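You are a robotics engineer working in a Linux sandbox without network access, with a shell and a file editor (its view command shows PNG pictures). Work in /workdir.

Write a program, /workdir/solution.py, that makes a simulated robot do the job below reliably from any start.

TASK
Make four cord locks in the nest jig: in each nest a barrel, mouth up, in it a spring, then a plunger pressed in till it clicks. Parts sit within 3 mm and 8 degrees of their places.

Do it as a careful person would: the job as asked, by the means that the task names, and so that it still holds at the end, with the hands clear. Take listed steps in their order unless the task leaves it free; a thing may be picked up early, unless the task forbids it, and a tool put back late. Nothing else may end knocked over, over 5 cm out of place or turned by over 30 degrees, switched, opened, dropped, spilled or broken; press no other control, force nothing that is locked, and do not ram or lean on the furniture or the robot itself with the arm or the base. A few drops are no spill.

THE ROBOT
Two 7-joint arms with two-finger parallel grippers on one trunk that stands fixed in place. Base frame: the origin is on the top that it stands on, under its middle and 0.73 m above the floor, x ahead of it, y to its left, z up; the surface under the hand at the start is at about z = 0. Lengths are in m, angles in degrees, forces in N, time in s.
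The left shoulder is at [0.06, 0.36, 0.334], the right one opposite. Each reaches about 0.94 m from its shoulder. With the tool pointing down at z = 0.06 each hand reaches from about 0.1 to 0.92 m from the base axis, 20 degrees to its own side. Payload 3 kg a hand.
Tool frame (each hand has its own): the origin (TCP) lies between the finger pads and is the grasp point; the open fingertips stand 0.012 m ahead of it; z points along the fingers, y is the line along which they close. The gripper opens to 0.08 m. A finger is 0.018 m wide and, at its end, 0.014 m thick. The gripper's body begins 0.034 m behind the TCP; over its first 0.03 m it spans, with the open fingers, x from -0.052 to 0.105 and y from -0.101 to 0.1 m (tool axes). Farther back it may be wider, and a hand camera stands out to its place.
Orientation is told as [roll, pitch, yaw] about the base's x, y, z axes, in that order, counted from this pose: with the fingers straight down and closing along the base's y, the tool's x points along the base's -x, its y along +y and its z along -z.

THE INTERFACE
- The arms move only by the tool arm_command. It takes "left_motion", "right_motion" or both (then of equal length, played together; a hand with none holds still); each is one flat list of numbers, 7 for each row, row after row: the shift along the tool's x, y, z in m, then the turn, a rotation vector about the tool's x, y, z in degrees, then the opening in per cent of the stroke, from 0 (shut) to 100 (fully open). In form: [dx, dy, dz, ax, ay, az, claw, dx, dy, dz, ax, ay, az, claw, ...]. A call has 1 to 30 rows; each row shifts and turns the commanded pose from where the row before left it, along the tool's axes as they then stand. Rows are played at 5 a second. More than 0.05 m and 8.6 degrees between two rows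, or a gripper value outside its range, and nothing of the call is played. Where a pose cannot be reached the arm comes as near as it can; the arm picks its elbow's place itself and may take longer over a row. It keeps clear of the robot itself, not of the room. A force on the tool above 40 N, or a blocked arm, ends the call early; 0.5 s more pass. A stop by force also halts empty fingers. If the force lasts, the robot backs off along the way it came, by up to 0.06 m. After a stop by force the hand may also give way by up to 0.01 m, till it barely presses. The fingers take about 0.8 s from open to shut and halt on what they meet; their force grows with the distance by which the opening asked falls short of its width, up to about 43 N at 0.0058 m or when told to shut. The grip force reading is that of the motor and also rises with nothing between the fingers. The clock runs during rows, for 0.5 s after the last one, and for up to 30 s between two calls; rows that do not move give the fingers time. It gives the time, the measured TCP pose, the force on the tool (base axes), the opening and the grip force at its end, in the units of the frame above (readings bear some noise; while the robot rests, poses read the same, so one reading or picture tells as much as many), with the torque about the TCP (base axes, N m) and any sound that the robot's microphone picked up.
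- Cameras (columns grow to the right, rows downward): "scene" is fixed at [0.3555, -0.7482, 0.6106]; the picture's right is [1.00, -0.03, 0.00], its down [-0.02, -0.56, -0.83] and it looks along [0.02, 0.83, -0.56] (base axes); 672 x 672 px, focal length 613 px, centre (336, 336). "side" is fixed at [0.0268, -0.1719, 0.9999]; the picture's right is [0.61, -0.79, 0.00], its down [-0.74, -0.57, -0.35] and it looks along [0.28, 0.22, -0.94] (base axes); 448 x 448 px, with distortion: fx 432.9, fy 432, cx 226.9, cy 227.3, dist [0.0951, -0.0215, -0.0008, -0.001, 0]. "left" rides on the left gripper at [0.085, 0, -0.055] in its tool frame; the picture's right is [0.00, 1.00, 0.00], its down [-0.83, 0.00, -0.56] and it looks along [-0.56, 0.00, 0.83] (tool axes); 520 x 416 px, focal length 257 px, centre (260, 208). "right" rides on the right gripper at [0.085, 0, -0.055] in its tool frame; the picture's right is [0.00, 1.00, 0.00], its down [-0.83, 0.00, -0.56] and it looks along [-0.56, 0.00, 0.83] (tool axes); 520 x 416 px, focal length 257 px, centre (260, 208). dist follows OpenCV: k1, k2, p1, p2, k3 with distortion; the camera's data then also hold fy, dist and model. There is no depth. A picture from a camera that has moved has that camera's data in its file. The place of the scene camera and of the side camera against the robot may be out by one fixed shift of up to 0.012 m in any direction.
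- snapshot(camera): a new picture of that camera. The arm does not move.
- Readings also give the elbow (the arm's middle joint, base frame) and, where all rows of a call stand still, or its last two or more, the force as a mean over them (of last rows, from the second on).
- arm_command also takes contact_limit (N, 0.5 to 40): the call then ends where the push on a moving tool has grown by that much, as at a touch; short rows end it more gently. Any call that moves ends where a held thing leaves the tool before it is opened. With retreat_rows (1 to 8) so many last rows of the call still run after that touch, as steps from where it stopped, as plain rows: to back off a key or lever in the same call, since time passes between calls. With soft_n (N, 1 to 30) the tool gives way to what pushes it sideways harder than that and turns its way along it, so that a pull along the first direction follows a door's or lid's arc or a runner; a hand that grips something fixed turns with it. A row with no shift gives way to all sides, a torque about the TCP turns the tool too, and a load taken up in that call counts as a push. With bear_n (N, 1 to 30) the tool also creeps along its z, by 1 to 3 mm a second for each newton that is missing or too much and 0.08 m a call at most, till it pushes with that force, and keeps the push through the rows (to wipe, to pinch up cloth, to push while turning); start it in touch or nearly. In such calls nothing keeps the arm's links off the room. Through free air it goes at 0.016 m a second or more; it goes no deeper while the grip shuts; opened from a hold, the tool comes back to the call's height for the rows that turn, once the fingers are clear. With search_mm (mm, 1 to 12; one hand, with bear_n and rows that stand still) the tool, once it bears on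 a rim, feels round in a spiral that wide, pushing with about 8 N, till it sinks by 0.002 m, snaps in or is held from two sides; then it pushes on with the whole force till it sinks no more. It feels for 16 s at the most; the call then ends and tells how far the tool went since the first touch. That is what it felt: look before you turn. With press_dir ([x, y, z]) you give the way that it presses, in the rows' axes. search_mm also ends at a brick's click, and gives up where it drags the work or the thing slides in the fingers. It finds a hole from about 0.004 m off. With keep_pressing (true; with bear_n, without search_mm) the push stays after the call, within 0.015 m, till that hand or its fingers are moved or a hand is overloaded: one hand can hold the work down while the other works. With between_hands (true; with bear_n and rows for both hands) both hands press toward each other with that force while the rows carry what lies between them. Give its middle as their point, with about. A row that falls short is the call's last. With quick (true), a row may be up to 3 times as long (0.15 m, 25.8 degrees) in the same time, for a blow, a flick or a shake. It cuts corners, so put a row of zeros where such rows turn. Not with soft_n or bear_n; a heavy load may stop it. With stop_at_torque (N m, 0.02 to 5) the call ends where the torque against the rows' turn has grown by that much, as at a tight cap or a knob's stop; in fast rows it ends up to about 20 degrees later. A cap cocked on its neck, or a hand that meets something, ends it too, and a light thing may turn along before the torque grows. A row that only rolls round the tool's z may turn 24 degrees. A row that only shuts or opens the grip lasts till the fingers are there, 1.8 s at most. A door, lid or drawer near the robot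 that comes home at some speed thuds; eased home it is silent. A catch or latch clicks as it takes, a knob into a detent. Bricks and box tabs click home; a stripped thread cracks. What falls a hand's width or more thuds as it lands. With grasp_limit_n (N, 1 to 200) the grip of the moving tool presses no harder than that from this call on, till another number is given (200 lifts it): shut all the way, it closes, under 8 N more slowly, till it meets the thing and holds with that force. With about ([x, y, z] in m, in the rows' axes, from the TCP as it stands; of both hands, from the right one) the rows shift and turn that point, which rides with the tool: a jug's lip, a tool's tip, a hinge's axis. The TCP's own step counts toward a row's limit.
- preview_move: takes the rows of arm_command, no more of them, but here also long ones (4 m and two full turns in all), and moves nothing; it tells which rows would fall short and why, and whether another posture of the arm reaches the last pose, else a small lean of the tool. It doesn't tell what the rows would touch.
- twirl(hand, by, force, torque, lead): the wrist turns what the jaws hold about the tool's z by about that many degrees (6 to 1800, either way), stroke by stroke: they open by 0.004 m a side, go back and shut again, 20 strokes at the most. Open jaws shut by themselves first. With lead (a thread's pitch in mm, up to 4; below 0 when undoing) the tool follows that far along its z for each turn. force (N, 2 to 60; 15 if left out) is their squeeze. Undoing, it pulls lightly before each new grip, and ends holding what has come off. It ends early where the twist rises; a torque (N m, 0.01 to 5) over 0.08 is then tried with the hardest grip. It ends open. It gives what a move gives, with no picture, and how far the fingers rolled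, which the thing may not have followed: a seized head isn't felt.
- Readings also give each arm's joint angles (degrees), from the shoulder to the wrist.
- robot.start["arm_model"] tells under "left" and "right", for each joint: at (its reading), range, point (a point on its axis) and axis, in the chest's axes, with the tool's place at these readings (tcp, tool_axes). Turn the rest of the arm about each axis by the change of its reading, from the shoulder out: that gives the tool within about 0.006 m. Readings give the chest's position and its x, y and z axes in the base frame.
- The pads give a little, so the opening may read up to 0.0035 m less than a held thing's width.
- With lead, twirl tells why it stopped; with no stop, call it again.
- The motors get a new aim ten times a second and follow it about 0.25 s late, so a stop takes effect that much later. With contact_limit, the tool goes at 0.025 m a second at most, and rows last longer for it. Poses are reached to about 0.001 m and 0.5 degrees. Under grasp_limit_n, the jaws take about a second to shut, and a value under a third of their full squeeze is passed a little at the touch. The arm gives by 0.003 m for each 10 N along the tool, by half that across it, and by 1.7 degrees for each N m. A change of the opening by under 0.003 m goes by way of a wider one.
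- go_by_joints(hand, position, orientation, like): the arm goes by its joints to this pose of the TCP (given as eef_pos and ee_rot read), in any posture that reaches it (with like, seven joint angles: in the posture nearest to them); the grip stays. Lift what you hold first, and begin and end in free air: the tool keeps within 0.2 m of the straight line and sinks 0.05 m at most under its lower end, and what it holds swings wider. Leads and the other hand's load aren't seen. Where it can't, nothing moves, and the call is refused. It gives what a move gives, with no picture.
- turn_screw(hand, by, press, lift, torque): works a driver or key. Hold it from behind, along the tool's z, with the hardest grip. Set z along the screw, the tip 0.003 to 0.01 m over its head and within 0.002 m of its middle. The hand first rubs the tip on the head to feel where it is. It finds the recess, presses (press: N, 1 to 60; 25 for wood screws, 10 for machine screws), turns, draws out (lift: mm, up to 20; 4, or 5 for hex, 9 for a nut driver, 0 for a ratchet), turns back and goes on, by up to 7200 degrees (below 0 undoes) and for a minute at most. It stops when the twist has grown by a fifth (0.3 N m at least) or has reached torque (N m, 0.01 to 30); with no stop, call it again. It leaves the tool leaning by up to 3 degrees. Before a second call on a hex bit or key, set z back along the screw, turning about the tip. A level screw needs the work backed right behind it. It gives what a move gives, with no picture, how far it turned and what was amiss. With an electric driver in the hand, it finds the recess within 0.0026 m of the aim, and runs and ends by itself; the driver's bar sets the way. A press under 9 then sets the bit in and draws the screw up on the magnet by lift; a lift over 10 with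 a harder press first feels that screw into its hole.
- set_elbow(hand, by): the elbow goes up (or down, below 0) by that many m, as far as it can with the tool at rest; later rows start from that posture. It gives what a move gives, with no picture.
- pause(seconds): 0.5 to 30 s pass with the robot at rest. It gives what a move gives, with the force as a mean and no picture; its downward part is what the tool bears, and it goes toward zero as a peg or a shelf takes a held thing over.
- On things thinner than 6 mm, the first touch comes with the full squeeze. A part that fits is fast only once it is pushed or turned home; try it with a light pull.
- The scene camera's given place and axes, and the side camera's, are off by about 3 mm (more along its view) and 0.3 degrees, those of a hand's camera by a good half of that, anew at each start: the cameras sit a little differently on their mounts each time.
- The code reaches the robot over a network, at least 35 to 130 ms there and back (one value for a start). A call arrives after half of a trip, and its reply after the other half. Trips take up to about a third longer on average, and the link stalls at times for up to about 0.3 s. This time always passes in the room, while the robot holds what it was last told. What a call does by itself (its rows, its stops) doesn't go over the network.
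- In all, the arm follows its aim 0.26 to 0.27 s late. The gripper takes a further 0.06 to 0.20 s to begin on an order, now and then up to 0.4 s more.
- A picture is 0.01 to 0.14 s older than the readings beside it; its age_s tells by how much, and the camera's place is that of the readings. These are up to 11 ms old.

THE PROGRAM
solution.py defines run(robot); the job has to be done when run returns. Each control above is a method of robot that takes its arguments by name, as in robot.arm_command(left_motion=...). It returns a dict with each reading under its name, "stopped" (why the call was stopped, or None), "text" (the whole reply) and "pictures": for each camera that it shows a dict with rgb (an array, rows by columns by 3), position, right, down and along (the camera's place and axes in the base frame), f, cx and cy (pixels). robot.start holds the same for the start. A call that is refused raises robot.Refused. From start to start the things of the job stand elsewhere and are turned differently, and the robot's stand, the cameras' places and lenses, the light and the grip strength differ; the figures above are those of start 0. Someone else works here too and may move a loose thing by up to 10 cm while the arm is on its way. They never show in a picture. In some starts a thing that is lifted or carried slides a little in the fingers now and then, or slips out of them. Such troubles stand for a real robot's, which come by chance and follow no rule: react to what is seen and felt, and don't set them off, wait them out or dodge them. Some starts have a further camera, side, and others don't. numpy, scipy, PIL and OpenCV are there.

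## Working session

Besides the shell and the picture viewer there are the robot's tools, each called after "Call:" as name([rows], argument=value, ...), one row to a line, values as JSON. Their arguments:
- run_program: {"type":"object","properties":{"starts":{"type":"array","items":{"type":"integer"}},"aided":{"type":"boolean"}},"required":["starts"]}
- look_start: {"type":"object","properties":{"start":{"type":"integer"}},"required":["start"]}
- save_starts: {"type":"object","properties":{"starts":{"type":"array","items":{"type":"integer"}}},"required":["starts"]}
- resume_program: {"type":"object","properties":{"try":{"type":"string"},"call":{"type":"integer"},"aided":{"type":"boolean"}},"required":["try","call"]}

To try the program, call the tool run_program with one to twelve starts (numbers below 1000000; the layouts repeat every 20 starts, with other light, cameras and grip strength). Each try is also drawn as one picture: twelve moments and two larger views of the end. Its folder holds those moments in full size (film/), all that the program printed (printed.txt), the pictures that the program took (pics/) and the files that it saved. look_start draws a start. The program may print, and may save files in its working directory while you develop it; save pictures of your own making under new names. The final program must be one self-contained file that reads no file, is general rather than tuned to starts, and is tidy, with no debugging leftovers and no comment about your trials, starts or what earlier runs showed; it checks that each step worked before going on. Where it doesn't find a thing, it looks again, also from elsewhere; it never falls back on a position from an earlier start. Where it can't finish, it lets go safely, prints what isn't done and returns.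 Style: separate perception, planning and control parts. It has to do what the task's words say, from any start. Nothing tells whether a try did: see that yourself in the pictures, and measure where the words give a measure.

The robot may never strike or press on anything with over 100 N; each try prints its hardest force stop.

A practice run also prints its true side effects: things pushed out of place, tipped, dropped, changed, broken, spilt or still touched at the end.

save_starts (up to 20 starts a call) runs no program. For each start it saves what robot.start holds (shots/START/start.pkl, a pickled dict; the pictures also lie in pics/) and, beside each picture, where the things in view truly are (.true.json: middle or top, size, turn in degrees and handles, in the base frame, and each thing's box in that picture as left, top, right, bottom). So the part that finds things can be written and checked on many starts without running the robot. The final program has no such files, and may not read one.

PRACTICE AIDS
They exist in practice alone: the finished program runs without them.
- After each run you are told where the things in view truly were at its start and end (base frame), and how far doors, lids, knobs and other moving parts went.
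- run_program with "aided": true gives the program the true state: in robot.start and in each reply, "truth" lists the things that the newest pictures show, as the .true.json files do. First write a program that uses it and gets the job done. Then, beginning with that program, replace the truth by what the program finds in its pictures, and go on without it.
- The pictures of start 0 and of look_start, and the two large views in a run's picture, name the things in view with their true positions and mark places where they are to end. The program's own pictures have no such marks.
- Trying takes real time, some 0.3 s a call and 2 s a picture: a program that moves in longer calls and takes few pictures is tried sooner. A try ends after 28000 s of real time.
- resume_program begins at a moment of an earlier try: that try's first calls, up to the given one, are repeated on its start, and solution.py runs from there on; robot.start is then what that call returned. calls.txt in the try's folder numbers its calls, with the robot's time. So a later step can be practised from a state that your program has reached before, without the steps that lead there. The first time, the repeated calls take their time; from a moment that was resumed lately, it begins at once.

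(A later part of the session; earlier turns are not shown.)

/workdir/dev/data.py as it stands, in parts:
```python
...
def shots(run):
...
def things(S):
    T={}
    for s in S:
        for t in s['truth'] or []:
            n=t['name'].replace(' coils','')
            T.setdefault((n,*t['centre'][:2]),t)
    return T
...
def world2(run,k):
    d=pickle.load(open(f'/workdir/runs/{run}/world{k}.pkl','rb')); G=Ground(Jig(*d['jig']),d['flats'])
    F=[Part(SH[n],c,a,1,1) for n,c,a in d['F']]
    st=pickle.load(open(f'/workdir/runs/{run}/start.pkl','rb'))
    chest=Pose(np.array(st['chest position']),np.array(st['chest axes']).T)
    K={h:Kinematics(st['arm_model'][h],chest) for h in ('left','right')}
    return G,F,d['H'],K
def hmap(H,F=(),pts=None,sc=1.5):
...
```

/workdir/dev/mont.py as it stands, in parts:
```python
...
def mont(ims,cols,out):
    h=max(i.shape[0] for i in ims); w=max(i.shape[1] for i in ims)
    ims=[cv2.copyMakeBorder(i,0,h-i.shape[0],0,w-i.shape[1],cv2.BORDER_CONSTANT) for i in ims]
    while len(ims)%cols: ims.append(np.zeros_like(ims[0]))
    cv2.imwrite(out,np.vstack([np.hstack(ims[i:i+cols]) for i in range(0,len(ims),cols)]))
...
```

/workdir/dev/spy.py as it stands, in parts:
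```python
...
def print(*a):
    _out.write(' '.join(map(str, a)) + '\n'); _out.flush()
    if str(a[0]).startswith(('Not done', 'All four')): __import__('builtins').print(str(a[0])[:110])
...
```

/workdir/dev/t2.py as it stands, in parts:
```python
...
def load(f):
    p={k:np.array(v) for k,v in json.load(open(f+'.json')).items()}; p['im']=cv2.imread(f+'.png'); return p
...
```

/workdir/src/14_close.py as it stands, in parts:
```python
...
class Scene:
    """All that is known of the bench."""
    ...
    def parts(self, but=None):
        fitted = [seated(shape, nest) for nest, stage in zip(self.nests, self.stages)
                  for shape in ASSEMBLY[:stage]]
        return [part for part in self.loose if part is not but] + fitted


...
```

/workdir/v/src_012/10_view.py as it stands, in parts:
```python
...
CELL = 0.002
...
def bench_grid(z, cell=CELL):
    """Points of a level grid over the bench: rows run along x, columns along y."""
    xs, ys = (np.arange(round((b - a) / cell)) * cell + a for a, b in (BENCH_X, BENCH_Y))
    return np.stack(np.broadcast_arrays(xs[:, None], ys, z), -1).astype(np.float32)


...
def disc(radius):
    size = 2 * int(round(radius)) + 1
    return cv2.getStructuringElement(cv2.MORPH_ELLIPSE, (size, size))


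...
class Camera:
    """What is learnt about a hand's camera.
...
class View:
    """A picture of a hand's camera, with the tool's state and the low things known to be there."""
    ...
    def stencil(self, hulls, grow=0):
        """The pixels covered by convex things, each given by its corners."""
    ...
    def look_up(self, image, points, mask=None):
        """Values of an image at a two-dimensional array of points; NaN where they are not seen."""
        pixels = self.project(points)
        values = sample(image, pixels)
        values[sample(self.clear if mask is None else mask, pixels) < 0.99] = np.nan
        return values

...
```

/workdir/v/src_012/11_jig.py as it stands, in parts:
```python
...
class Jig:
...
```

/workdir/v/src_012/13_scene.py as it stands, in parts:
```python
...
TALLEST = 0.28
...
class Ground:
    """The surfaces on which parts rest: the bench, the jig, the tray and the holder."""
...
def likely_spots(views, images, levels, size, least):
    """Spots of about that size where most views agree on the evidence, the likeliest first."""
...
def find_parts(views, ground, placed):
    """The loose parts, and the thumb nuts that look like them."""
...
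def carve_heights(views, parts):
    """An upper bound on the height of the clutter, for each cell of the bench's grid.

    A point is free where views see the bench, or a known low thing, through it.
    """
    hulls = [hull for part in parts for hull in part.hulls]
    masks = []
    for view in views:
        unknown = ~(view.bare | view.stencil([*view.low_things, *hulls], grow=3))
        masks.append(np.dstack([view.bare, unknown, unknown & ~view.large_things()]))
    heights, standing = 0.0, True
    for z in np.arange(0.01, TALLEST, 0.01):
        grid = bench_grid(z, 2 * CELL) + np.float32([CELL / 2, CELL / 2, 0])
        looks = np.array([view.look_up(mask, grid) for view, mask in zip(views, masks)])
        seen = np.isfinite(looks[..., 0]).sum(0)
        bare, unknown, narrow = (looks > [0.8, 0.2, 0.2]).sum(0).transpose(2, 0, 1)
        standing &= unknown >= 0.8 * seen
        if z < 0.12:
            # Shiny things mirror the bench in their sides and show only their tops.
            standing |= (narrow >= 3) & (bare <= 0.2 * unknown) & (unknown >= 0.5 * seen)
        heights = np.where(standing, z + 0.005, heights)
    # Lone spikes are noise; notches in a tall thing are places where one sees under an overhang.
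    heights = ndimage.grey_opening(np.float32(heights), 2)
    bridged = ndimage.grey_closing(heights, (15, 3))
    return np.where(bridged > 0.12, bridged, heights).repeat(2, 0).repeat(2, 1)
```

```bash
cd /workdir && cat dev/spy.py dev/data.py dev/ctx.sh dev/show.py dev/t34.py; ls runs | tail -30; df -h . | tail -1
```

```text
# ---- development wrapper ----
import pickle as _pk, time as _tm
_out = open('out.txt', 'w')
def print(*a):
    _out.write(' '.join(map(str, a)) + '\n'); _out.flush()
    if str(a[0]).startswith(('Not done', 'All four')): __import__('builtins').print(str(a[0])[:110])
class _Spy:
    def __init__(s, robot):
        s._r = robot; s.Refused = robot.Refused; s.start = robot.start; s.n = 0; s.last = robot.start
        s.f = open('shots.pkl', 'wb'); s.truth = robot.start.get('truth'); s.k = 0
        _pk.dump({k: v for k, v in robot.start.items() if k != 'pictures'}, open('start.pkl', 'wb'))
    def __getattr__(s, name):
        def call(**k):
            try:
                r = getattr(s._r, name)(**k)
            except s.Refused as e:
                print('   .', name, 'REFUSED', str(e)[:200], {a: np.round(b, 3).tolist() for a, b in k.items() if a in ('position', 'orientation', 'like')}); raise
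            s.n += 1
            if name == 'snapshot':
                c = k['camera']; s.truth = r.get('truth')
                p = dict(r['pictures'][c]); p['rgb'] = cv2.imencode('.png', p['rgb'])[1]
                _pk.dump(dict(n=s.n, side=c, pic=p, truth=r.get('truth'), last={a: b for a, b in s.last.items() if a.startswith(('left_', 'right_'))}), s.f); s.f.flush()
                print('   .', s.n, 'shot', s.k, c); s.k += 1
            elif 'time' in r:
                s.last = r
                h = k.get('hand') or ('left' if 'left_motion' in k else 'right')
                m = np.reshape(k.get(h + '_motion', [0] * 7), (-1, 7))
                extra = [l[:150] for l in r['text'].split('\n') if not l.startswith(('time', 'left_', 'right_', 'chest', 'head', 'left joints', 'right joints'))]
                what = 'J %s' % np.round(np.array(r[h + '_joint angles']) - k['like']).astype(int) if name == 'go_by_joints' else '%d x %s' % (len(m), (m[:, :3].sum(0) * 1000).round(1))
                print('   .', s.n, 't%.0f' % r['time'], h[0], what, {a: b for a, b in k.items() if a in ('contact_limit', 'grasp_limit_n', 'bear_n', 'search_mm')} or '', '->', np.round(np.array(r[h + '_eef_pos']) * 1000, 1).tolist(), r[h + '_ee_rot'], 'F', r[h + '_wrist_force'], 'w', round(r[h + '_gripper_width'] * 1000, 1), extra or '')
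            return r
        return call
def _wrap(owner, name, after):
    f = getattr(owner, name) if owner else globals()[name]
    def g(*a, **k):
        r = f(*a, **k); after(r, *a); return r
    if owner: setattr(owner, name, g)
    else: globals()[name] = g
def _P(p): return '%s %s %s tilt %.0f q %.2f' % (p.shape.name, p.centre.round(4).tolist(), p.axis.round(3).tolist(), p.tilt, p.quality)
def _adopt(r, job, ground, views, loose):
    if not loose: return
    jig = ground.jig
    print('JIG', [[float(x) for x in (jig.x, jig.y, jig.yaw, 0)], [[a.camera.error.tolist(), [float(x) for x in a.camera.bench_hue], float(a.camera.bench_grey)] for a in job.arms], {k: v.tolist() for k, v in ground.flats.items()}])
    for p in loose: print('found', _P(p))
    print('LOCKS', [min(3, int(x)) for x in job.stages])
    _pk.dump(dict(jig=(jig.x, jig.y, jig.yaw), flats=ground.flats, H=job.scene.clutter, F=[(f.shape.name, f.centre, f.axis) for f in job.scene.parts()]), open('world%d.pkl' % job.surveys, 'wb'))
_wrap(Job, 'adopt', _adopt)
_wrap(None, 'calibrate', lambda r, *a: print('misfit', round(r[1], 3)))
_wrap(None, 'identify', lambda r, v, *a: print('identify', len(v), _P(r)))
_wrap(None, 'relocate', lambda r, v, p, *a: print('relocate', len(v), ((r.centre - p.centre) * 1000).round(1), round(r.quality, 2)))
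_wrap(None, 'sag', lambda r, v, l: print('sag', l.shape.name, round(r * 1000, 1)))
_wrap(None, 'count_in_nest', lambda r, v, n, l=None: print('   count', r, n[:2].round(3), 'load' if l else ''))
_wrap(Job, 'confirm', lambda r, job, *a: print('LOCKS', [min(3, int(x)) for x in job.stages]))
_wrap(Planner, 'transfer', lambda r, s, p, n: print('plan', r and (r[0].side, 'lean', r[1].grip.lean, r[1].grip.pad_x, 'put', r[1].put.pose.roll_pitch_yaw().round().tolist(), r[1].goal.spot.round(3).tolist(), r[1].goal.nest, round(float(r[1].cost), 1))))
_retreat, _let = Arm.retreat, Arm.let_go
def _r2(arm):
    if arm.load is not None and getattr(arm, '_told', None) is not arm.load:
        arm._told = h = arm.load; print('HELD', h.shape.name, h.centre.round(5).tolist(), h.axis.round(4).tolist())
    _retreat(arm)
def _l2(arm): print('RELEASE'); _let(arm)
Arm.retreat, Arm.let_go = _r2, _l2
_run = run
def run(robot):
    np.set_printoptions(suppress=True, precision=4, linewidth=200)
    t = _tm.time(); c = _tm.process_time()
    try:
        _run(_Spy(robot))
    except Exception:
        import traceback; print(traceback.format_exc()); raise
    print('real', round(_tm.time() - t), 'cpu', round(_tm.process_time() - c))
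import pickle,glob,sys,time,json
sys.path.insert(0,'/workdir/dev'); from mont import mont
exec(''.join(open(f).read() for f in sorted(glob.glob('/workdir/src/*.py'))))
np.set_printoptions(suppress=True,precision=4,linewidth=200)
def shots(run):
    out=[]
    with open(f'/workdir/runs/{run}/shots.pkl','rb') as f:
        while True:
            try: s=pickle.load(f)
            except EOFError: break
            s['pic']['rgb']=cv2.imdecode(s['pic']['rgb'],1); h=s['side']
            s['tool']=Pose.from_reading(s['last'][h+'_eef_pos'],s['last'][h+'_ee_rot']); s['width']=s['last'][h+'_gripper_width']
            out.append(s)
    return out
SURV=['006_start2']+['007_start%d'%s for s in (5,12,13,14,17,18,19)]
def truthJ(run): return np.array([float(x) for x in [l for l in open(f'/workdir/runs/{run}/out.txt') if l.startswith('J ')][0][3:-2].split()])
def things(S):
    T={}
    for s in S:
        for t in s['truth'] or []:
            n=t['name'].replace(' coils','')
            T.setdefault((n,*t['centre'][:2]),t)
    return T
def survey(run):
    S=shots(run); cams={h:Camera() for h in ('left','right')}
    V=[View(s['pic'],cams[s['side']],s['tool'],s['width']) for s in S]
    sv=V[2:8]+V[17:23]; learn_bench_colour(sv)
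    J=truthJ(run); jig,m=calibrate([V[o+i] for i in (1,2,3,6) for o in (8,23)],Jig(J[0],J[1],0))
    V=[View(s['pic'],cams[s['side']],s['tool'],s['width']) for s in S]
    return S,V,jig
def crop(im,v,c,half=0.025,size=150):
    p=v.project(np.array(c,float)); k=2*half/size/(v.eye.inward(c)[2]/v.focal)
    M=np.float32([[k,0,p[0]-k*size/2],[0,k,p[1]-k*size/2]])
    return cv2.warpAffine(im,M,(size,size),flags=cv2.INTER_CUBIC|cv2.WARP_INVERSE_MAP)
def gam(rgb,g=.6): return (255*(rgb[...,::-1]/255.)**g).astype(np.uint8)
def heat(a,lo,hi): return cv2.cvtColor(np.clip((np.nan_to_num(a)-lo)/(hi-lo)*255,0,255).astype(np.uint8),cv2.COLOR_GRAY2BGR)
def true_parts(T):
    out=[]
    for t in T:
        n=t['name']; c=np.array(t['centre'],float)
        if 'ball barrel' in n: out.append((BARREL,c,t))
        elif 'big plunger' in n: out.append((PLUNGER,c,t))
        elif n=='short steel spring': out.append((SPRING,c+[0,0,.0036],t))
        elif n=='short steel spring coils': out.append((SPRING,c-[0,0,.0035],t))
        elif 'black thumb nut' in n: out.append((THUMB_NUT,c,t))
    res=[]
    for o in out:
        if not any(o[0] is r[0] and np.linalg.norm(o[1]-r[1])<.009 for r in res): res.append(o)
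    return res
def overlay(v,c,parts,half=.022,size=250,im=None,cols=((0,255,0),(0,0,255),(255,0,0),(0,255,255))):
    p=v.project(np.array(c,float)); k=2*half/size/(v.eye.inward(c)[2]/v.focal)
    out=gam(crop(v.picture["rgb"],v,c,half,size)).copy() if im is None else im
    for j,part in enumerate(parts):
        for h in part.hulls:
            q=((v.project(h)-p)/k+size/2)*16
            cv2.polylines(out,[cv2.convexHull(q.round().astype(np.int32))],True,cols[j%len(cols)],1,cv2.LINE_AA,4)
    return out
SURV2=['008_start%d'%s for s in (100,102,104,105,109,111,113,114,117,118)]
def survey2(run):
    S=shots(run); cams={h:Camera() for h in ('left','right')}
    V=[View(s['pic'],cams[s['side']],s['tool'],s['width']) for s in S]
    for c in cams.values(): learn_bench_colour(c,V[:18])
    J=truthJ(run); jig,m=calibrate(V[18:26],Jig(J[0],J[1],0))
    G=Ground(jig,find_flats(V[:18]))
    V=[View(s['pic'],cams[s['side']],s['tool'],s['width'],G.hulls) for s in S]
    return S,V,G
SH={s.name:s for s in (BARREL,SPRING,PLUNGER,THUMB_NUT)}
def world(run):
    d=pickle.load(open(f'/workdir/v/w_{run}.pkl','rb')); G=Ground(Jig(*d['jig']),d['flats'])
    F=[Part(SH[n],c,a) for n,c,a in d['F']]
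    st=pickle.load(open(f'/workdir/runs/{run}/start.pkl','rb'))
    chest=Pose(np.array(st['chest position']),np.array(st['chest axes']).T)
    K={h:Kinematics(st['arm_model'][h],chest) for h in ('left','right')}
    return G,F,Space(G,d['H']),K
import ast,re
def episodes(run):
    """parse a job run: returns shots, views, list of dict(shape, held, shots, jig, ground, locks)"""
    S=shots(run); V=[None]*len(S); eps=[]; cur=None; cams={h:Camera() for h in ('left','right')}; G=None; locks=[0]*4
    for l in open(f'/workdir/runs/{run}/out.txt'):
        if l.startswith('JIG'):
            j,c,f=ast.literal_eval(l[4:]); cams={h:Camera(np.array(e),np.array(b),g) for h,(e,b,g) in zip(('right','left'),c)}
            G=Ground(Jig(*j[:3]),{k:np.array(v) for k,v in f.items()})
        elif m:=re.match(r'   \. \d+ shot (\d+)',l):
            k=int(m[1])
            if k>=len(S): break
            s=S[k]; V[k]=View(s['pic'],cams[s['side']],s['tool'],s['width'],G.hulls if G else ()); s['G']=G; s['locks']=list(locks)
            if cur is not None:
                if cur['released']: cur['after']=k; cur=None
                else: cur['shots'].append(k)
        elif l.startswith('HELD'):
            n=l.split()[1]; a=re.findall(r'\[[^\]]*\]',l)
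            cur=dict(held=Part(SH[n],np.array(ast.literal_eval(a[0])),np.array(ast.literal_eval(a[1]))),shots=[],released=False,G=G,after=None); eps.append(cur)
        elif l.startswith('RELEASE') and cur: cur['released']=True
        elif l.startswith('SETBACK') or 'slipped out' in l: cur=None
        elif l.startswith('LOCKS'): locks=ast.literal_eval(l[6:])
    return S,V,eps
R12=[r.split('/')[-1] for r in sorted(glob.glob('/workdir/runs/012_*'))]
def world2(run,k):
    d=pickle.load(open(f'/workdir/runs/{run}/world{k}.pkl','rb')); G=Ground(Jig(*d['jig']),d['flats'])
    F=[Part(SH[n],c,a,1,1) for n,c,a in d['F']]
    st=pickle.load(open(f'/workdir/runs/{run}/start.pkl','rb'))
    chest=Pose(np.array(st['chest position']),np.array(st['chest axes']).T)
    K={h:Kinematics(st['arm_model'][h],chest) for h in ('left','right')}
    return G,F,d['H'],K
def hmap(H,F=(),pts=None,sc=1.5):
    im=cv2.applyColorMap(np.uint8(np.clip(H/.28,0,1)*255),cv2.COLORMAP_TURBO); im[H==0]=255
    im=cv2.resize(im,None,fx=sc,fy=sc,interpolation=cv2.INTER_NEAREST)
    px=lambda p:(int((p[1]-BENCH_Y[0])/CELL*sc),int((p[0]-BENCH_X[0])/CELL*sc))
    for f in F: cv2.circle(im,px(f.centre),int(f.shape.radius/CELL*sc),(0,0,0),1)
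    if pts is not None:
        for p in pts: cv2.circle(im,px(p),1,(255,0,255),-1)
    return im
#!/bin/bash
# ctx.sh run pattern nth before after
f=/workdir/runs/$1/out.txt; n=$(grep -n "$2" $f | sed -n ${3:-1}p | cut -d: -f1); sed -n "$((n-${4:-8})),$((n+${5:-0}))p" $f | sed "s/{'contact_limit': \([0-9]*\)}/T\1/; s/{'grasp_limit_n': \([0-9]*\)}/G\1/; s/, / /g; s/  */ /g" | cut -c1-${6:-170}
from data import *
run=sys.argv[1]; idx=[int(x) for x in sys.argv[2].split(',')]; cols=int(sys.argv[3]) if len(sys.argv)>3 else 3; sc=float(sys.argv[4]) if len(sys.argv)>4 else 1
S=shots(run); ims=[]
for i in idx:
    im=cv2.resize(S[i]['pic']['rgb'][...,::-1].copy(),None,fx=sc,fy=sc,interpolation=cv2.INTER_CUBIC)
    cv2.putText(im,f"{i} n{S[i]['n']} {S[i]['side']}",(3,14),0,.5,(0,255,255)); ims.append(im)
mont(ims,cols,'/workdir/v/a.png')
from data import *
import collections
C=collections.Counter()
for run in R12[int(sys.argv[1])::2]:
    S,V,eps=episodes(run)
    for e in eps:
        if len(e['shots'])<4 or not e['after']: continue
        k=e['shots'][2]; p=e['held'].carried_by(V[e['shots'][3]].tool); N=e['G'].jig.nests(); i=np.argmin([apart(n,p.centre) for n in N])
        if apart(N[i],p.centre)>.01: continue
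        st=S[k]['locks'][i]
        C['pre',st,count_in_nest(V[k],N[i],e['held'])]+=1; C['post',st+1,count_in_nest(V[e['after']],N[i])]+=1
        s=sag([V[k],V[e['shots'][3]]],e['held'])
        if abs(s)>.0017: print(run,e['held'].shape.name,s)
    k=[k for k in range(18,26)]
    G=S[26]['G']; print(run,[count_by_vote([replace(V[j],camera=next(V[m].camera for m in range(26,len(S)) if S[m]['side']==S[j]['side'])) for j in k],n) for n in G.jig.nests()])
print(sorted(C.items(),key=str))
008_start105
008_start109
008_start111
008_start113
008_start114
008_start117
008_start118
009_start109
009_start118
010_start101
010_start103
011_start103
012_start100
012_start102
012_start103
012_start105
012_start106
012_start107
012_start108
012_start111
012_start117
012_start118
013_start102
013_start104
013_start105
013_start109
013_start111
013_start114
013_start117
013_start118
/dev/vda        252G  4.0G   78G   5% /
```

```bash
cd /workdir && grep -v '^   ' runs/013_start118/out.txt | grep -v '^relocate\|^HELD\|^RELEASE\|^sag' | cut -c1-130 | awk '/Setback/{f=1} f' | head -70
```

```text
Setback: the barrel has slid in the fingers.
identify 2 barrel [0.3063, 0.3047, 0.0115] [0.0, 0.0, 1.0] tilt 0 q 2.19
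plan ('left', 'lean', 15, 0.0, 'put', [0.0, 15.0, 45.0], [0.305, 0.017, 0.008], 3, 4.2)
LOCKS [1, 1, 1, 1]
identify 2 spring [0.4329, -0.376, 0.007] [0.0, 0.0, 1.0] tilt 0 q 0.75
plan ('right', 'lean', -6, 0.0, 'put', [0.0, -6.0, -120.0], [0.305, -0.118, 0.011], 0, 4.3)
LOCKS [2, 1, 1, 1]
identify 2 spring [0.2337, -0.0097, 0.007] [0.0, 0.0, 1.0] tilt 0 q 0.81
plan ('right', 'lean', 0, 0.0, 'put', [0.0, 0.0, 135.0], [0.305, -0.073, 0.011], 1, 2.5)
LOCKS [2, 2, 1, 1]
identify 2 spring [0.4403, 0.1001, 0.007] [0.0, 0.0, 1.0] tilt 0 q 0.87
plan ('right', 'lean', 0, 0.0, 'put', [0.0, 0.0, 45.0], [0.305, -0.028, 0.011], 2, 2.6)
LOCKS [2, 2, 2, 1]
identify 2 spring [0.2062, -0.2963, 0.007] [0.0, 0.0, 1.0] tilt 0 q 0.65
plan ('left', 'lean', 15, 0.0, 'put', [0.0, 15.0, -90.0], [0.305, 0.017, 0.011], 3, 5.1)
Setback: a move was refused (it found no way there; nothing moved).
identify 2 spring [0.206, -0.2963, 0.007] [0.0, 0.0, 1.0] tilt 0 q 0.56
plan ('left', 'lean', -24, 0.0, 'put', [0.0, -24.0, -165.0], [0.305, 0.017, 0.011], 3, 5.6)
LOCKS [2, 2, 2, 2]
identify 2 plunger [0.384, -0.0692, 0.0095] [0.0, 0.0, 1.0] tilt 0 q 1.70
plan ('left', 'lean', 0, 0.0, 'put', [0.0, 0.0, -45.0], [0.305, -0.118, 0.024], 0, 1.5)
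Setback: the plunger slipped out of the fingers.
Setback: a move ended early (stopped (left hand): the held thing left the tool; the commanded pose is now the measured one).
misfit 0.091
JIG [[0.304919621599603, -0.0503545965836373, 0.23797931300340908, 0.0], [[[[0.00037231486248794467, -3.2705144946391626e-05, 7.45
found spring [0.2595, -0.5999, 0.005] [0.707, 0.707, 0.0] tilt 90 q 0.37
found spring [0.2953, -0.5639, 0.007] [0.0, 0.0, 1.0] tilt 0 q 0.21
found spring [0.3079, -0.6278, 0.005] [0.707, 0.707, 0.0] tilt 90 q 0.39
found spring [-0.0573, -0.0899, 0.007] [0.0, 0.0, 1.0] tilt 0 q 0.30
found spring [-0.0579, -0.1167, 0.007] [0.0, 0.0, 1.0] tilt 0 q 0.35
found spring [-0.0504, 0.0199, 0.005] [0.0, 1.0, 0.0] tilt 90 q 0.53
LOCKS [2, 2, 2, 2]
Setback: a plunger is missing.
misfit 0.084
JIG [[0.3049877503041255, -0.0505713666263302, 0.19838967037856603, 0.0], [[[[0.00048524187151137275, 0.00013210416493349684, 6.22
found thumb nut [0.2705, -0.3899, 0.0075] [0.0, 0.0, 1.0] tilt 0 q 1.08
found thumb nut [0.3151, -0.4447, 0.0075] [0.0, 0.0, 1.0] tilt 0 q 0.96
found plunger [0.2839, -0.598, 0.0095] [0.0, 0.0, 1.0] tilt 0 q 0.60
found plunger [0.2821, -0.5731, 0.0088] [-0.707, 0.707, 0.0] tilt 90 q 1.89
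found plunger [0.2257, -0.0889, 0.0088] [-0.0, -1.0, 0.0] tilt 90 q 1.23
found plunger [0.4161, -0.1744, 0.0095] [0.0, 0.0, 1.0] tilt 0 q 1.26
found plunger [0.333, 0.5661, 0.0095] [0.0, 0.0, 1.0] tilt 0 q 0.62
found plunger [0.2044, -0.3478, 0.0095] [0.0, 0.0, 1.0] tilt 0 q 1.28
found thumb nut [0.2862, -0.5281, 0.0075] [0.0, 0.0, 1.0] tilt 0 q 0.91
found plunger [0.3285, -0.1072, 0.0265] [0.0, 0.0, 1.0] tilt 0 q 1.47
found plunger [0.0866, 0.5849, 0.0088] [-0.707, 0.707, 0.0] tilt 90 q 1.11
found plunger [0.315, -0.5129, 0.0088] [0.0, 1.0, 0.0] tilt 90 q 0.50
found plunger [0.2444, -0.514, 0.0088] [0.0, 1.0, 0.0] tilt 90 q 0.56
found spring [-0.0579, 0.2989, 0.007] [0.0, 0.0, 1.0] tilt 0 q 0.79
found spring [0.2501, -0.6279, 0.007] [0.0, 0.0, 1.0] tilt 0 q 0.52
LOCKS [2, 2, 2, 2]
Setback: a move ended early (stopped (right hand): the force on the tool passed its limit at 40 N (the readings are from after the
identify 2 plunger [0.261, -0.5644, 0.0088] [0.0, 1.0, 0.0] tilt 90 q 0.00
identify 2 plunger [0.261, -0.5644, 0.0088] [0.0, 1.0, 0.0] tilt 90 q 0.00
Setback: the plunger is not where it was seen.
misfit 0.094
JIG [[0.3048723718760181, -0.0504703882439608, 0.17787013420211525, 0.0], [[[[0.00036519739095389826, -5.648061692017966e-05, 6.68
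found thumb nut [0.2715, -0.3911, 0.0075] [0.0, 0.0, 1.0] tilt 0 q 1.03
found thumb nut [0.3161, -0.4455, 0.0075] [0.0, 0.0, 1.0] tilt 0 q 1.03
found plunger [0.3337, 0.5659, 0.0095] [0.0, 0.0, 1.0] tilt 0 q 0.64
found plunger [0.4163, -0.174, 0.0095] [0.0, 0.0, 1.0] tilt 0 q 1.29
found plunger [0.2049, -0.3478, 0.0095] [0.0, 0.0, 1.0] tilt 0 q 1.37
found plunger [0.2255, -0.0886, 0.0088] [-0.0, -1.0, 0.0] tilt 90 q 1.19
found plunger [0.3275, -0.1066, 0.0265] [0.0, 0.0, 1.0] tilt 0 q 1.34
found plunger [0.0874, 0.5849, 0.0088] [-0.707, 0.707, 0.0] tilt 90 q 0.90
LOCKS [2, 2, 2, 2]
identify 2 plunger [0.2059, -0.347, 0.0095] [0.0, 0.0, 1.0] tilt 0 q 1.14
plan ('right', 'lean', 49, -0.0055, 'put', [0.0, 49.0, 45.0], [0.305, -0.118, 0.024], 0, 6.0)
LOCKS [3, 2, 2, 2]
identify 2 plunger [0.327, -0.1076, 0.0265] [0.0, 0.0, 1.0] tilt 0 q 1.47
```

```bash
cd /workdir && bash dev/ctx.sh 013_start118 "slipped out" 1 8 22 200
```

```text
relocate 1 [-0.5 -0.5 0. ] 1.66
relocate 3 [ 0. -0.2 0. ] 1.69
 . 316 t494 l 3 x [-0.1 -0.2 29. ] T5 -> [384.9 -69.3 23.6] [-0.2 -0.1 -14.9] F [0.1 0.3 -0.2] w 26.3 
 . 317 t495 l 1 x [ 0.3 -0.2 0.8] -> [384.5 -69.2 23.1] [-0.2 -0.1 -14.9] F [0.0 0.6 -0.3] w 26.3 
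 . 318 t496 l 1 x [0. 0. 0.] G30 -> [383.8 -70.0 22.8] [-0.2 -0.1 -14.9] F [-0.1 0.3 -0.4] w 16.1 
HELD plunger [-0.0005 0.0 0.01332] [-0.0017 -0.0035 -1.0]
 . 319 t498 l 6 x [ -0.2 0.4 -69.3] -> [384.2 -69.1 92.2] [0.1 0.2 -14.8] F [-0.1 0.3 -0.2] w 16.1 
 . 320 t499 l J [-1 0 1 0 -1 0 1] -> [305.3 -117.8 92.1] [0.3 -0.1 -44.9] F [0.0 -0.1 -0.1] w 0.0 
Setback: the plunger slipped out of the fingers.
 . 321 t500 l J [ 86 50 1 -13 -1 -37 42] -> [305.2 -117.9 92.0] [-0.1 -0.1 -45.0] F [0.1 0.0 0.0] w 0.0 ['stopped (left hand): the held thing left the tool; the commanded pose is now the measured one'
Setback: a move ended early (stopped (left hand): the held thing left the tool; the commanded pose is now the measured one).
 . 322 t504 l J [ 1 0 -1 0 0 0 0] -> [420.0 520.1 359.8] [0.0 -0.1 0.0] F [-0.5 0.6 -0.3] w 0.0 
 . 323 t504 r 1 x [0. 0. 0.] -> [419.5 -519.8 359.9] [0.2 0.0 0.2] F [0.2 0.1 -0.3] w 40.2 
 . 324 t509 r J [ 2 0 -2 0 -1 0 0] -> [539.7 -440.2 340.1] [-0.1 10.1 -179.8] F [-0.2 0.0 -0.3] w 40.2 
 . 325 shot 102 right
 . 326 t511 r J [ 3 0 -3 0 -1 0 1] -> [539.8 -259.7 339.8] [0.0 10.0 -179.9] F [0.4 -0.5 0.3] w 40.2 
 . 327 shot 103 right
 . 328 t513 r J [-9 0 9 0 1 0 -1] -> [539.4 -81.6 340.2] [-0.1 10.0 -179.9] F [-0.7 0.2 -0.1] w 40.2 
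 . 329 shot 104 right
 . 330 t519 r J [-11 0 11 0 0 0 0] -> [460.1 -79.8 320.2] [0.0 20.0 0.1] F [0.7 0.3 -1.1] w 40.2 
 . 331 shot 105 right
 . 332 t520 r J [-2 0 2 0 0 0 0] -> [279.4 -19.4 230.0] [-0.2 29.9 -0.1] F [0.1 -0.2 0.3] w 40.2 
 . 333 shot 106 right
 . 334 t522 r J [-1 0 1 0 0 0 0] -> [259.2 -169.9 229.8] [0.3 29.9 0.0] F [0.2 -0.8 0.2] w 40.2 
 . 335 shot 107 right
 . 336 t524 r J [0 0 0 0 0 0 0] -> [459.7 -259.6 319.7] [-0.1 20.1 0.1] F [-1.0 -0.7 0.4] w 40.2 
 . 337 shot 108 right
 . 338 t526 r J [0 0 0 0 0 0 0] -> [339.1 -359.9 299.9] [-0.1 24.9 0.1] F [-0.2 0.5 0.2] w 40.2 
 . 339 shot 109 right
 . 340 t527 r J [ 1 0 -1 0 0 0 0] -> [460.1 -440.5 319.8] [-0.1 20.1 -0.2] F [0.1 -0.2 0.4] w 40.2 
 . 341 shot 110 right
```

```bash
cd /workdir && cat >> dev/data.py <<'EOF'
def surveys(run):
    """list of (views of the survey, ground, stages) with calibrated cameras"""
    S=shots(run); out=[]; ks=[]; 
    lines=open(f'/workdir/runs/{run}/out.txt').read().split('\n')
    for i,l in enumerate(lines):
        if m:=re.match(r'   \. \d+ shot (\d+)',l):
            k=int(m[1])
            if k>=len(S): break
            if S[k]['side']=='right' and np.linalg.norm(S[k]['tool'].p-[.54,-.44,.34])<.004: ks=[]
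            ks.append(k)
        elif l.startswith('JIG'):
            j,c,f=ast.literal_eval(l[4:]); cams={h:Camera(np.array(e),np.array(b),g) for h,(e,b,g) in zip(('right','left'),c)}
            G=Ground(Jig(*j[:3]),{k:np.array(v) for k,v in f.items()})
            st=ast.literal_eval(next(x for x in lines[i:] if x.startswith('LOCKS'))[6:])
            out.append(([View(S[k]['pic'],cams[S[k]['side']],S[k]['tool'],S[k]['width'],G.hulls) for k in ks],G,st,[S[k] for k in ks]))
    return out
R13=[r.split('/')[-1] for r in sorted(glob.glob('/workdir/runs/013_*'))]
def P(p): return '%s %s %s tilt %.0f q %.2f' % (p.shape.name, p.centre.round(4).tolist(), p.axis.round(2).tolist(), p.tilt, p.quality)
EOF
cat > dev/t40.py <<'EOF'
from data import *
sv=surveys('013_start118'); print([len(s[0]) for s in sv])
V,G,st,S=sv[1]
placed=Scene(G,None,[],st).parts()
hulls=[h for p in placed for h in p.hulls]
images=[np.where(v.stencil(hulls,grow=2),np.float32(-.2),v.plastic) for v in V]
print(likely_spots(V,images,(0.011, 0.02, 0.03, 0.04), 0.006, 0.1))
print([(v.camera.bench_hue,v.camera.bench_grey) for v in (V[0],V[9])], [(v.camera.bench_hue,v.camera.bench_grey) for v in (sv[0][0][0],sv[0][0][9])])
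for p in find_parts(V,G,placed): print(P(p))
EOF
cd dev && python3 t40.py
```

```text
[26, 42, 42, 42, 26]
[[-0.05  -0.041  0.04 ]
 [-0.047 -0.035  0.04 ]
 [-0.047 -0.038  0.04 ]
 [-0.047 -0.041  0.04 ]
 [-0.05  -0.005  0.04 ]
 [-0.05  -0.008  0.04 ]
 [-0.05  -0.011  0.04 ]
 [-0.05  -0.014  0.04 ]
 [-0.05  -0.017  0.04 ]
 [-0.05  -0.02   0.04 ]
 [-0.05  -0.023  0.04 ]
 [-0.05  -0.026  0.04 ]
 [-0.05  -0.029  0.04 ]
 [-0.05  -0.032  0.04 ]
 [-0.05  -0.035  0.04 ]
 [-0.05  -0.038  0.04 ]
 [-0.047 -0.032  0.04 ]
 [-0.044 -0.026  0.04 ]
 [-0.044 -0.029  0.04 ]
 [-0.044 -0.032  0.04 ]
 [-0.044 -0.035  0.04 ]
 [-0.044 -0.038  0.04 ]
 [-0.044 -0.041  0.04 ]
 [-0.047 -0.005  0.04 ]
 [-0.047 -0.008  0.04 ]
 [-0.047 -0.011  0.04 ]
 [-0.047 -0.014  0.04 ]
 [-0.047 -0.017  0.04 ]
 [-0.047 -0.02   0.04 ]
 [-0.047 -0.023  0.04 ]]
[(array([-0.2376,  0.1442]), 108.68795013427734), (array([-0.2338,  0.1394]), 81.33253479003906)] [(array([-0.2371,  0.1445]), 107.701171875), (array([-0.2325,  0.1389]), 83.69842529296875)]
spring [0.2595, -0.5999, 0.005] [0.71, 0.71, 0.0] tilt 90 q 0.37
spring [0.2953, -0.5639, 0.007] [0.0, 0.0, 1.0] tilt 0 q 0.21
spring [0.3079, -0.6278, 0.005] [0.71, 0.71, 0.0] tilt 90 q 0.39
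spring [-0.0573, -0.0899, 0.007] [0.0, 0.0, 1.0] tilt 0 q 0.30
spring [-0.0579, -0.1167, 0.007] [0.0, 0.0, 1.0] tilt 0 q 0.35
spring [-0.0504, 0.0199, 0.005] [0.0, 1.0, 0.0] tilt 90 q 0.53
```

```bash
cd /workdir/dev && cat > t41.py <<'EOF'
from data import *
ims=[]
for run,k in (('013_start102',1),('013_start118',1)):
    G,F,H,K=world2(run,k); ims.append(hmap(H,F,sc=1.1))
    S=shots(run)
    for t in things(S[:26]).values():
        if 'leaf' in t['name']: print(run,{a:b for a,b in t.items() if a in('name','centre','size','turn','yaw','top')})
import PIL.Image
for s in (2,18): 
    im=cv2.imread(glob.glob(f'/workdir/shots/{s}/pics/*scene.png')[0]); ims.append(cv2.resize(im[100:548],(660,440)))
mont(ims,2,'/workdir/v/a.png')
EOF
python3 t41.py
```

```text
013_start102 {'name': 'palm press leaflet', 'centre': [0.554, -0.49, 0.133], 'size': [0.42, 0.193, 0.265], 'yaw': -90.0}
013_start102 {'name': 'set of cord locks leaflet', 'centre': [0.547, 0.102, 0.133], 'size': [0.42, 0.193, 0.265], 'yaw': -89.0}
013_start118 {'name': 'palm press leaflet', 'centre': [0.554, -0.59, 0.133], 'size': [0.42, 0.193, 0.265], 'yaw': -90.0}
013_start118 {'name': 'set of cord locks leaflet', 'centre': [0.581, -0.101, 0.133], 'size': [0.42, 0.193, 0.265], 'yaw': -97.0}
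```

View /workdir/v/a.png

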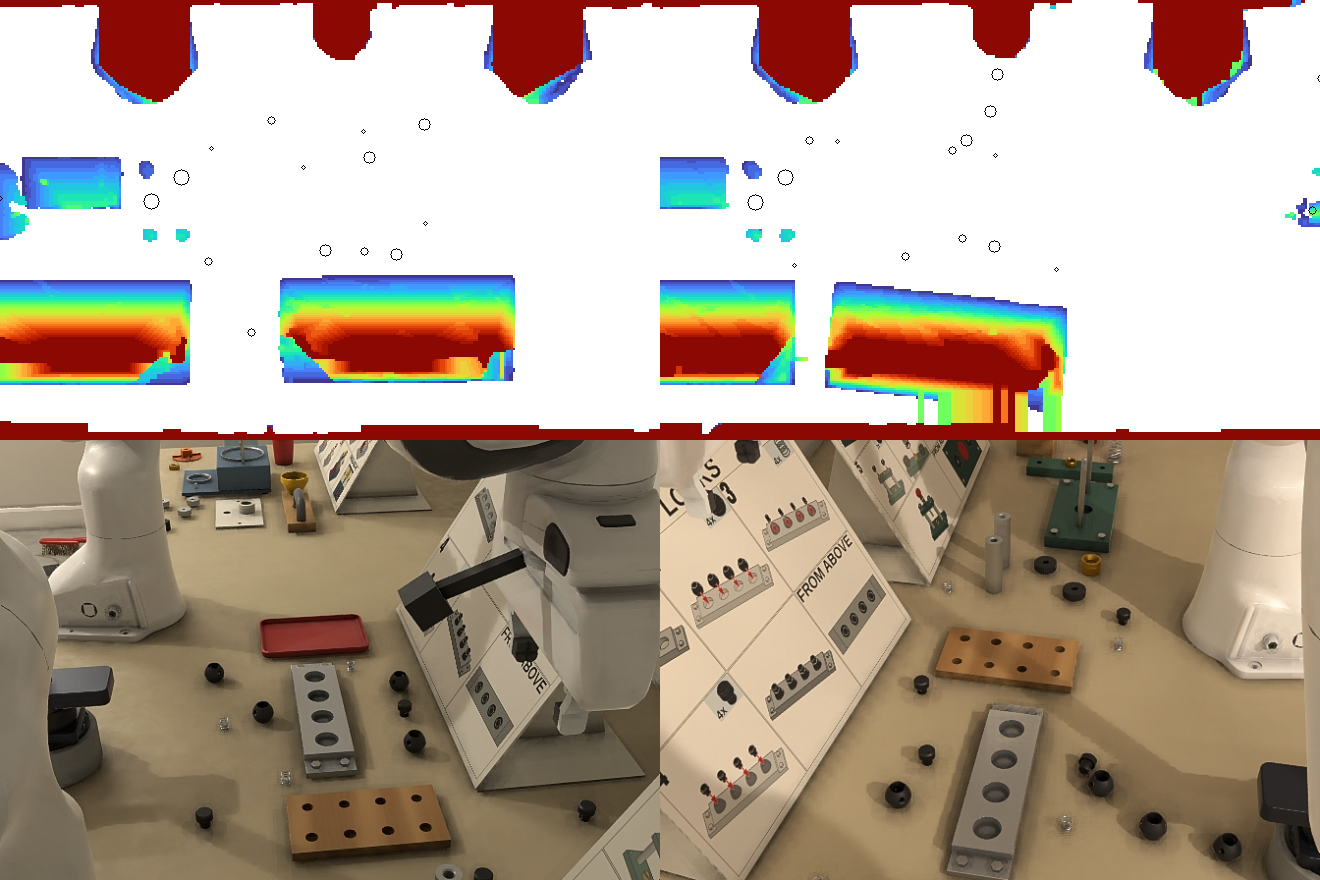

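```bash
cd /workdir && cp -r src v/src_013 && python3 - <<'EOF'
import re
p='src/13_scene.py'; s=open(p).read()
a=s.index('    heights, standing = 0.0, True'); 
s=s[:a]+'''    heights, standing = np.float32(0), None
    for z in np.arange(0.01, TALLEST, 0.01):
        grid = bench_grid(z, 2 * CELL) + np.float32([CELL / 2, CELL / 2, 0])
        looks = np.array([view.look_up(mask, grid) for view, mask in zip(views, masks)])
        seen = np.isfinite(looks[..., 0]).sum(0)
        bare, unknown, narrow = (looks > [0.8, 0.2, 0.2]).sum(0).transpose(2, 0, 1)
        # A thing may lean, so a level can rest on cells beside it.
        borne = standing is None or (cv2.dilate(np.uint8(standing), disc(3)) > 0) & (heights > 0)
        standing = borne & (unknown >= 0.8 * seen)
        if z < 0.12:
            # Shiny things mirror the bench in their sides and show only their tops.
            standing |= (narrow >= 3) & (bare <= 0.2 * unknown) & (unknown >= 0.5 * seen)
        heights = np.where(standing, np.float32(z + 0.005), heights)
    return ndimage.grey_opening(heights, 2).repeat(2, 0).repeat(2, 1)
'''
open(p,'w').write(s)
EOF
cd dev && cat > t42.py <<'EOF'
from data import *
ims=[]
for run in sys.argv[1:]:
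    V,G,st,S=surveys(run)[0]; _,F,H0,_=world2(run,1)
    H=carve_heights(V[:26],F); ims+=[hmap(H0,F,sc=.8),hmap(H,F,sc=.8)]
mont(ims,4,'/workdir/v/a.png')
EOF
time python3 t42.py 013_start102 013_start118 013_start104 013_start109 013_start117 013_start111
```

```text
real	0m30.498s
user	0m29.636s
sys	0m0.678s
```

View /workdir/v/a.png

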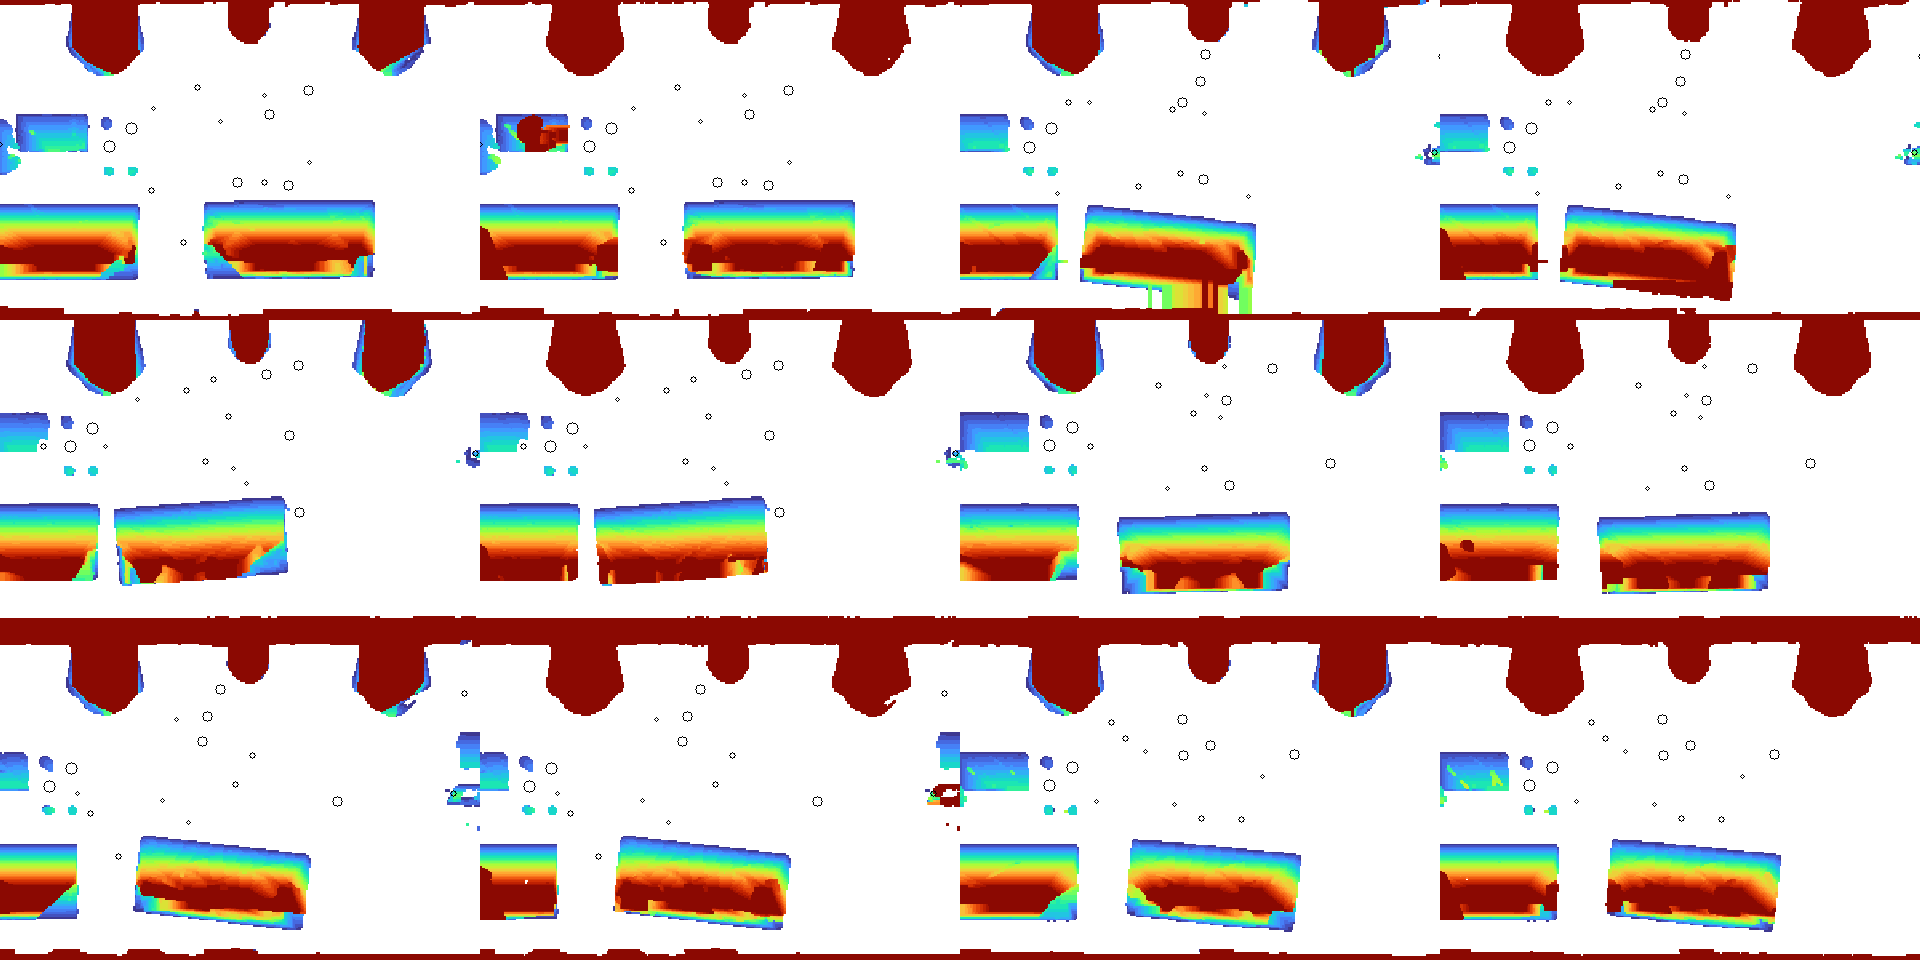

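```bash
cd /workdir/dev && cat > t43.py <<'EOF'
from data import *
import collections
A=collections.defaultdict(list)
for s in range(20):
    T={}
    for f in glob.glob(f'/workdir/shots/{s}/pics/*.true.json'):
        d=json.load(open(f)); d=d if isinstance(d,list) else d.get('things',d)
        for t in d: T[t['name'],*np.round(t.get('centre',t.get('top')),2)]=t
    for t in T.values():
        c=t.get('centre')
        if c and abs(c[1])<.72 and -.05<c[0]<.75: A[t['name']].append((*c,*t['size']))
for n,v in A.items():
    v=np.array(v); print(n[:34].ljust(34),len(v),'x',v[:,0].min(),v[:,0].max(),'y',v[:,1].min(),v[:,1].max(),'top',(v[:,2]+v[:,5]/2).max().round(3),'size',v[0,3:])
EOF
python3 t43.py
```

```text
Traceback (most recent call last):
  File "/workdir/dev/t43.py", line 11, in <module>
    if c and abs(c[1])<.72 and -.05<c[0]<.75: A[t['name']].append((*c,*t['size']))
                                                                       ~^^^^^^^^
KeyError: 'size'
```

```bash
cd /workdir/dev && sed -i "s/if c and abs/if c and 'size' in t and abs/" t43.py && python3 t43.py
```

```text
big ball barrel                    80 x 0.062 0.49 y -0.207 0.342 top 0.028 size [0.026 0.025 0.023]
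short steel spring                 48 x 0.054 0.483 y -0.426 0.101 top 0.007 size [0.01  0.01  0.007]
big plunger                        79 x 0.06 0.555 y -0.393 0.116 top 0.028 size [0.018 0.018 0.019]
set of cord locks leaflet          19 x 0.501 0.593 y -0.12 0.111 top 0.266 size [0.42  0.193 0.265]
red barrel tray                    6 x 0.264 0.315 y 0.136 0.245 top 0.012 size [0.1   0.15  0.011]
spacer sleeve                      33 x 0.325 0.375 y -0.5 -0.29 top 0.076 size [0.022 0.022 0.075]
palm press leaflet                 10 x 0.554 0.554 y -0.64 -0.49 top 0.266 size [0.42  0.193 0.265]
spring and plunger holder          11 x 0.28 0.33 y -0.295 -0.195 top 0.012 size [0.084 0.156 0.011]
black thumb nut                    4 x 0.27 0.315 y -0.395 -0.34 top 0.016 size [0.03  0.03  0.015]
funnel and spout holder            1 x 0.335 0.335 y 0.69 0.69 top 0.018 size [0.184 0.052 0.019]
```

```bash
cd /workdir/dev && cat > t43.py <<'EOF'
from data import *
import collections
A=collections.defaultdict(list)
for run in R13+['012_start100','012_start103','012_start106','012_start107','012_start108']:
    S=shots(run)[:26]
    for t in things(S).values():
        c=t.get('centre')
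        if c and 'size' in t and abs(c[1])<.7 and -.05<c[0]<.75: A[t['name']].append((*c,*t['size']))
for n,v in A.items():
    v=np.array(v); print(n[:34].ljust(34),len(v),'x',v[:,0].min(),v[:,0].max(),'y',v[:,1].min(),v[:,1].max(),'top',(v[:,2]+v[:,5]/2).max().round(3),'size',v[0,3:])
EOF
python3 t43.py; python3 show.py 013_start102 0,1,6,7,8,9 3 .9
```

```text
big ball barrel                    52 x 0.062 0.49 y -0.122 0.342 top 0.028 size [0.026 0.025 0.023]
short steel spring                 37 x 0.067 0.441 y -0.426 0.136 top 0.014 size [0.01  0.01  0.007]
big plunger                        52 x 0.06 0.555 y -0.393 0.116 top 0.028 size [0.018 0.018 0.019]
palm press leaflet                 13 x 0.504 0.554 y -0.64 -0.49 top 0.266 size [0.42  0.193 0.265]
spacer sleeve                      26 x 0.325 0.375 y -0.5 -0.29 top 0.076 size [0.022 0.022 0.075]
black thumb nut                    25 x 0.22 0.315 y -0.495 -0.29 top 0.016 size [0.03  0.03  0.015]
green press bridge                 7 x 0.265 0.315 y -0.68 -0.63 top 0.024 size [0.136 0.036 0.024]
spring and plunger holder          13 x 0.28 0.33 y -0.295 -0.145 top 0.012 size [0.084 0.156 0.011]
set of cord locks leaflet          13 x 0.501 0.593 y -0.12 0.102 top 0.266 size [0.42  0.193 0.265]
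brass nest die                     10 x 0.205 0.255 y -0.455 -0.355 top 0.02 size [0.026 0.026 0.02 ]
red barrel tray                    13 x 0.221 0.315 y 0.095 0.245 top 0.012 size [0.1   0.15  0.011]
funnel and spout holder            11 x 0.285 0.335 y 0.59 0.69 top 0.018 size [0.184 0.052 0.019]
white drum cover                   1 x 0.22 0.22 y 0.605 0.605 top 0.024 size [0.146 0.09  0.024]
```

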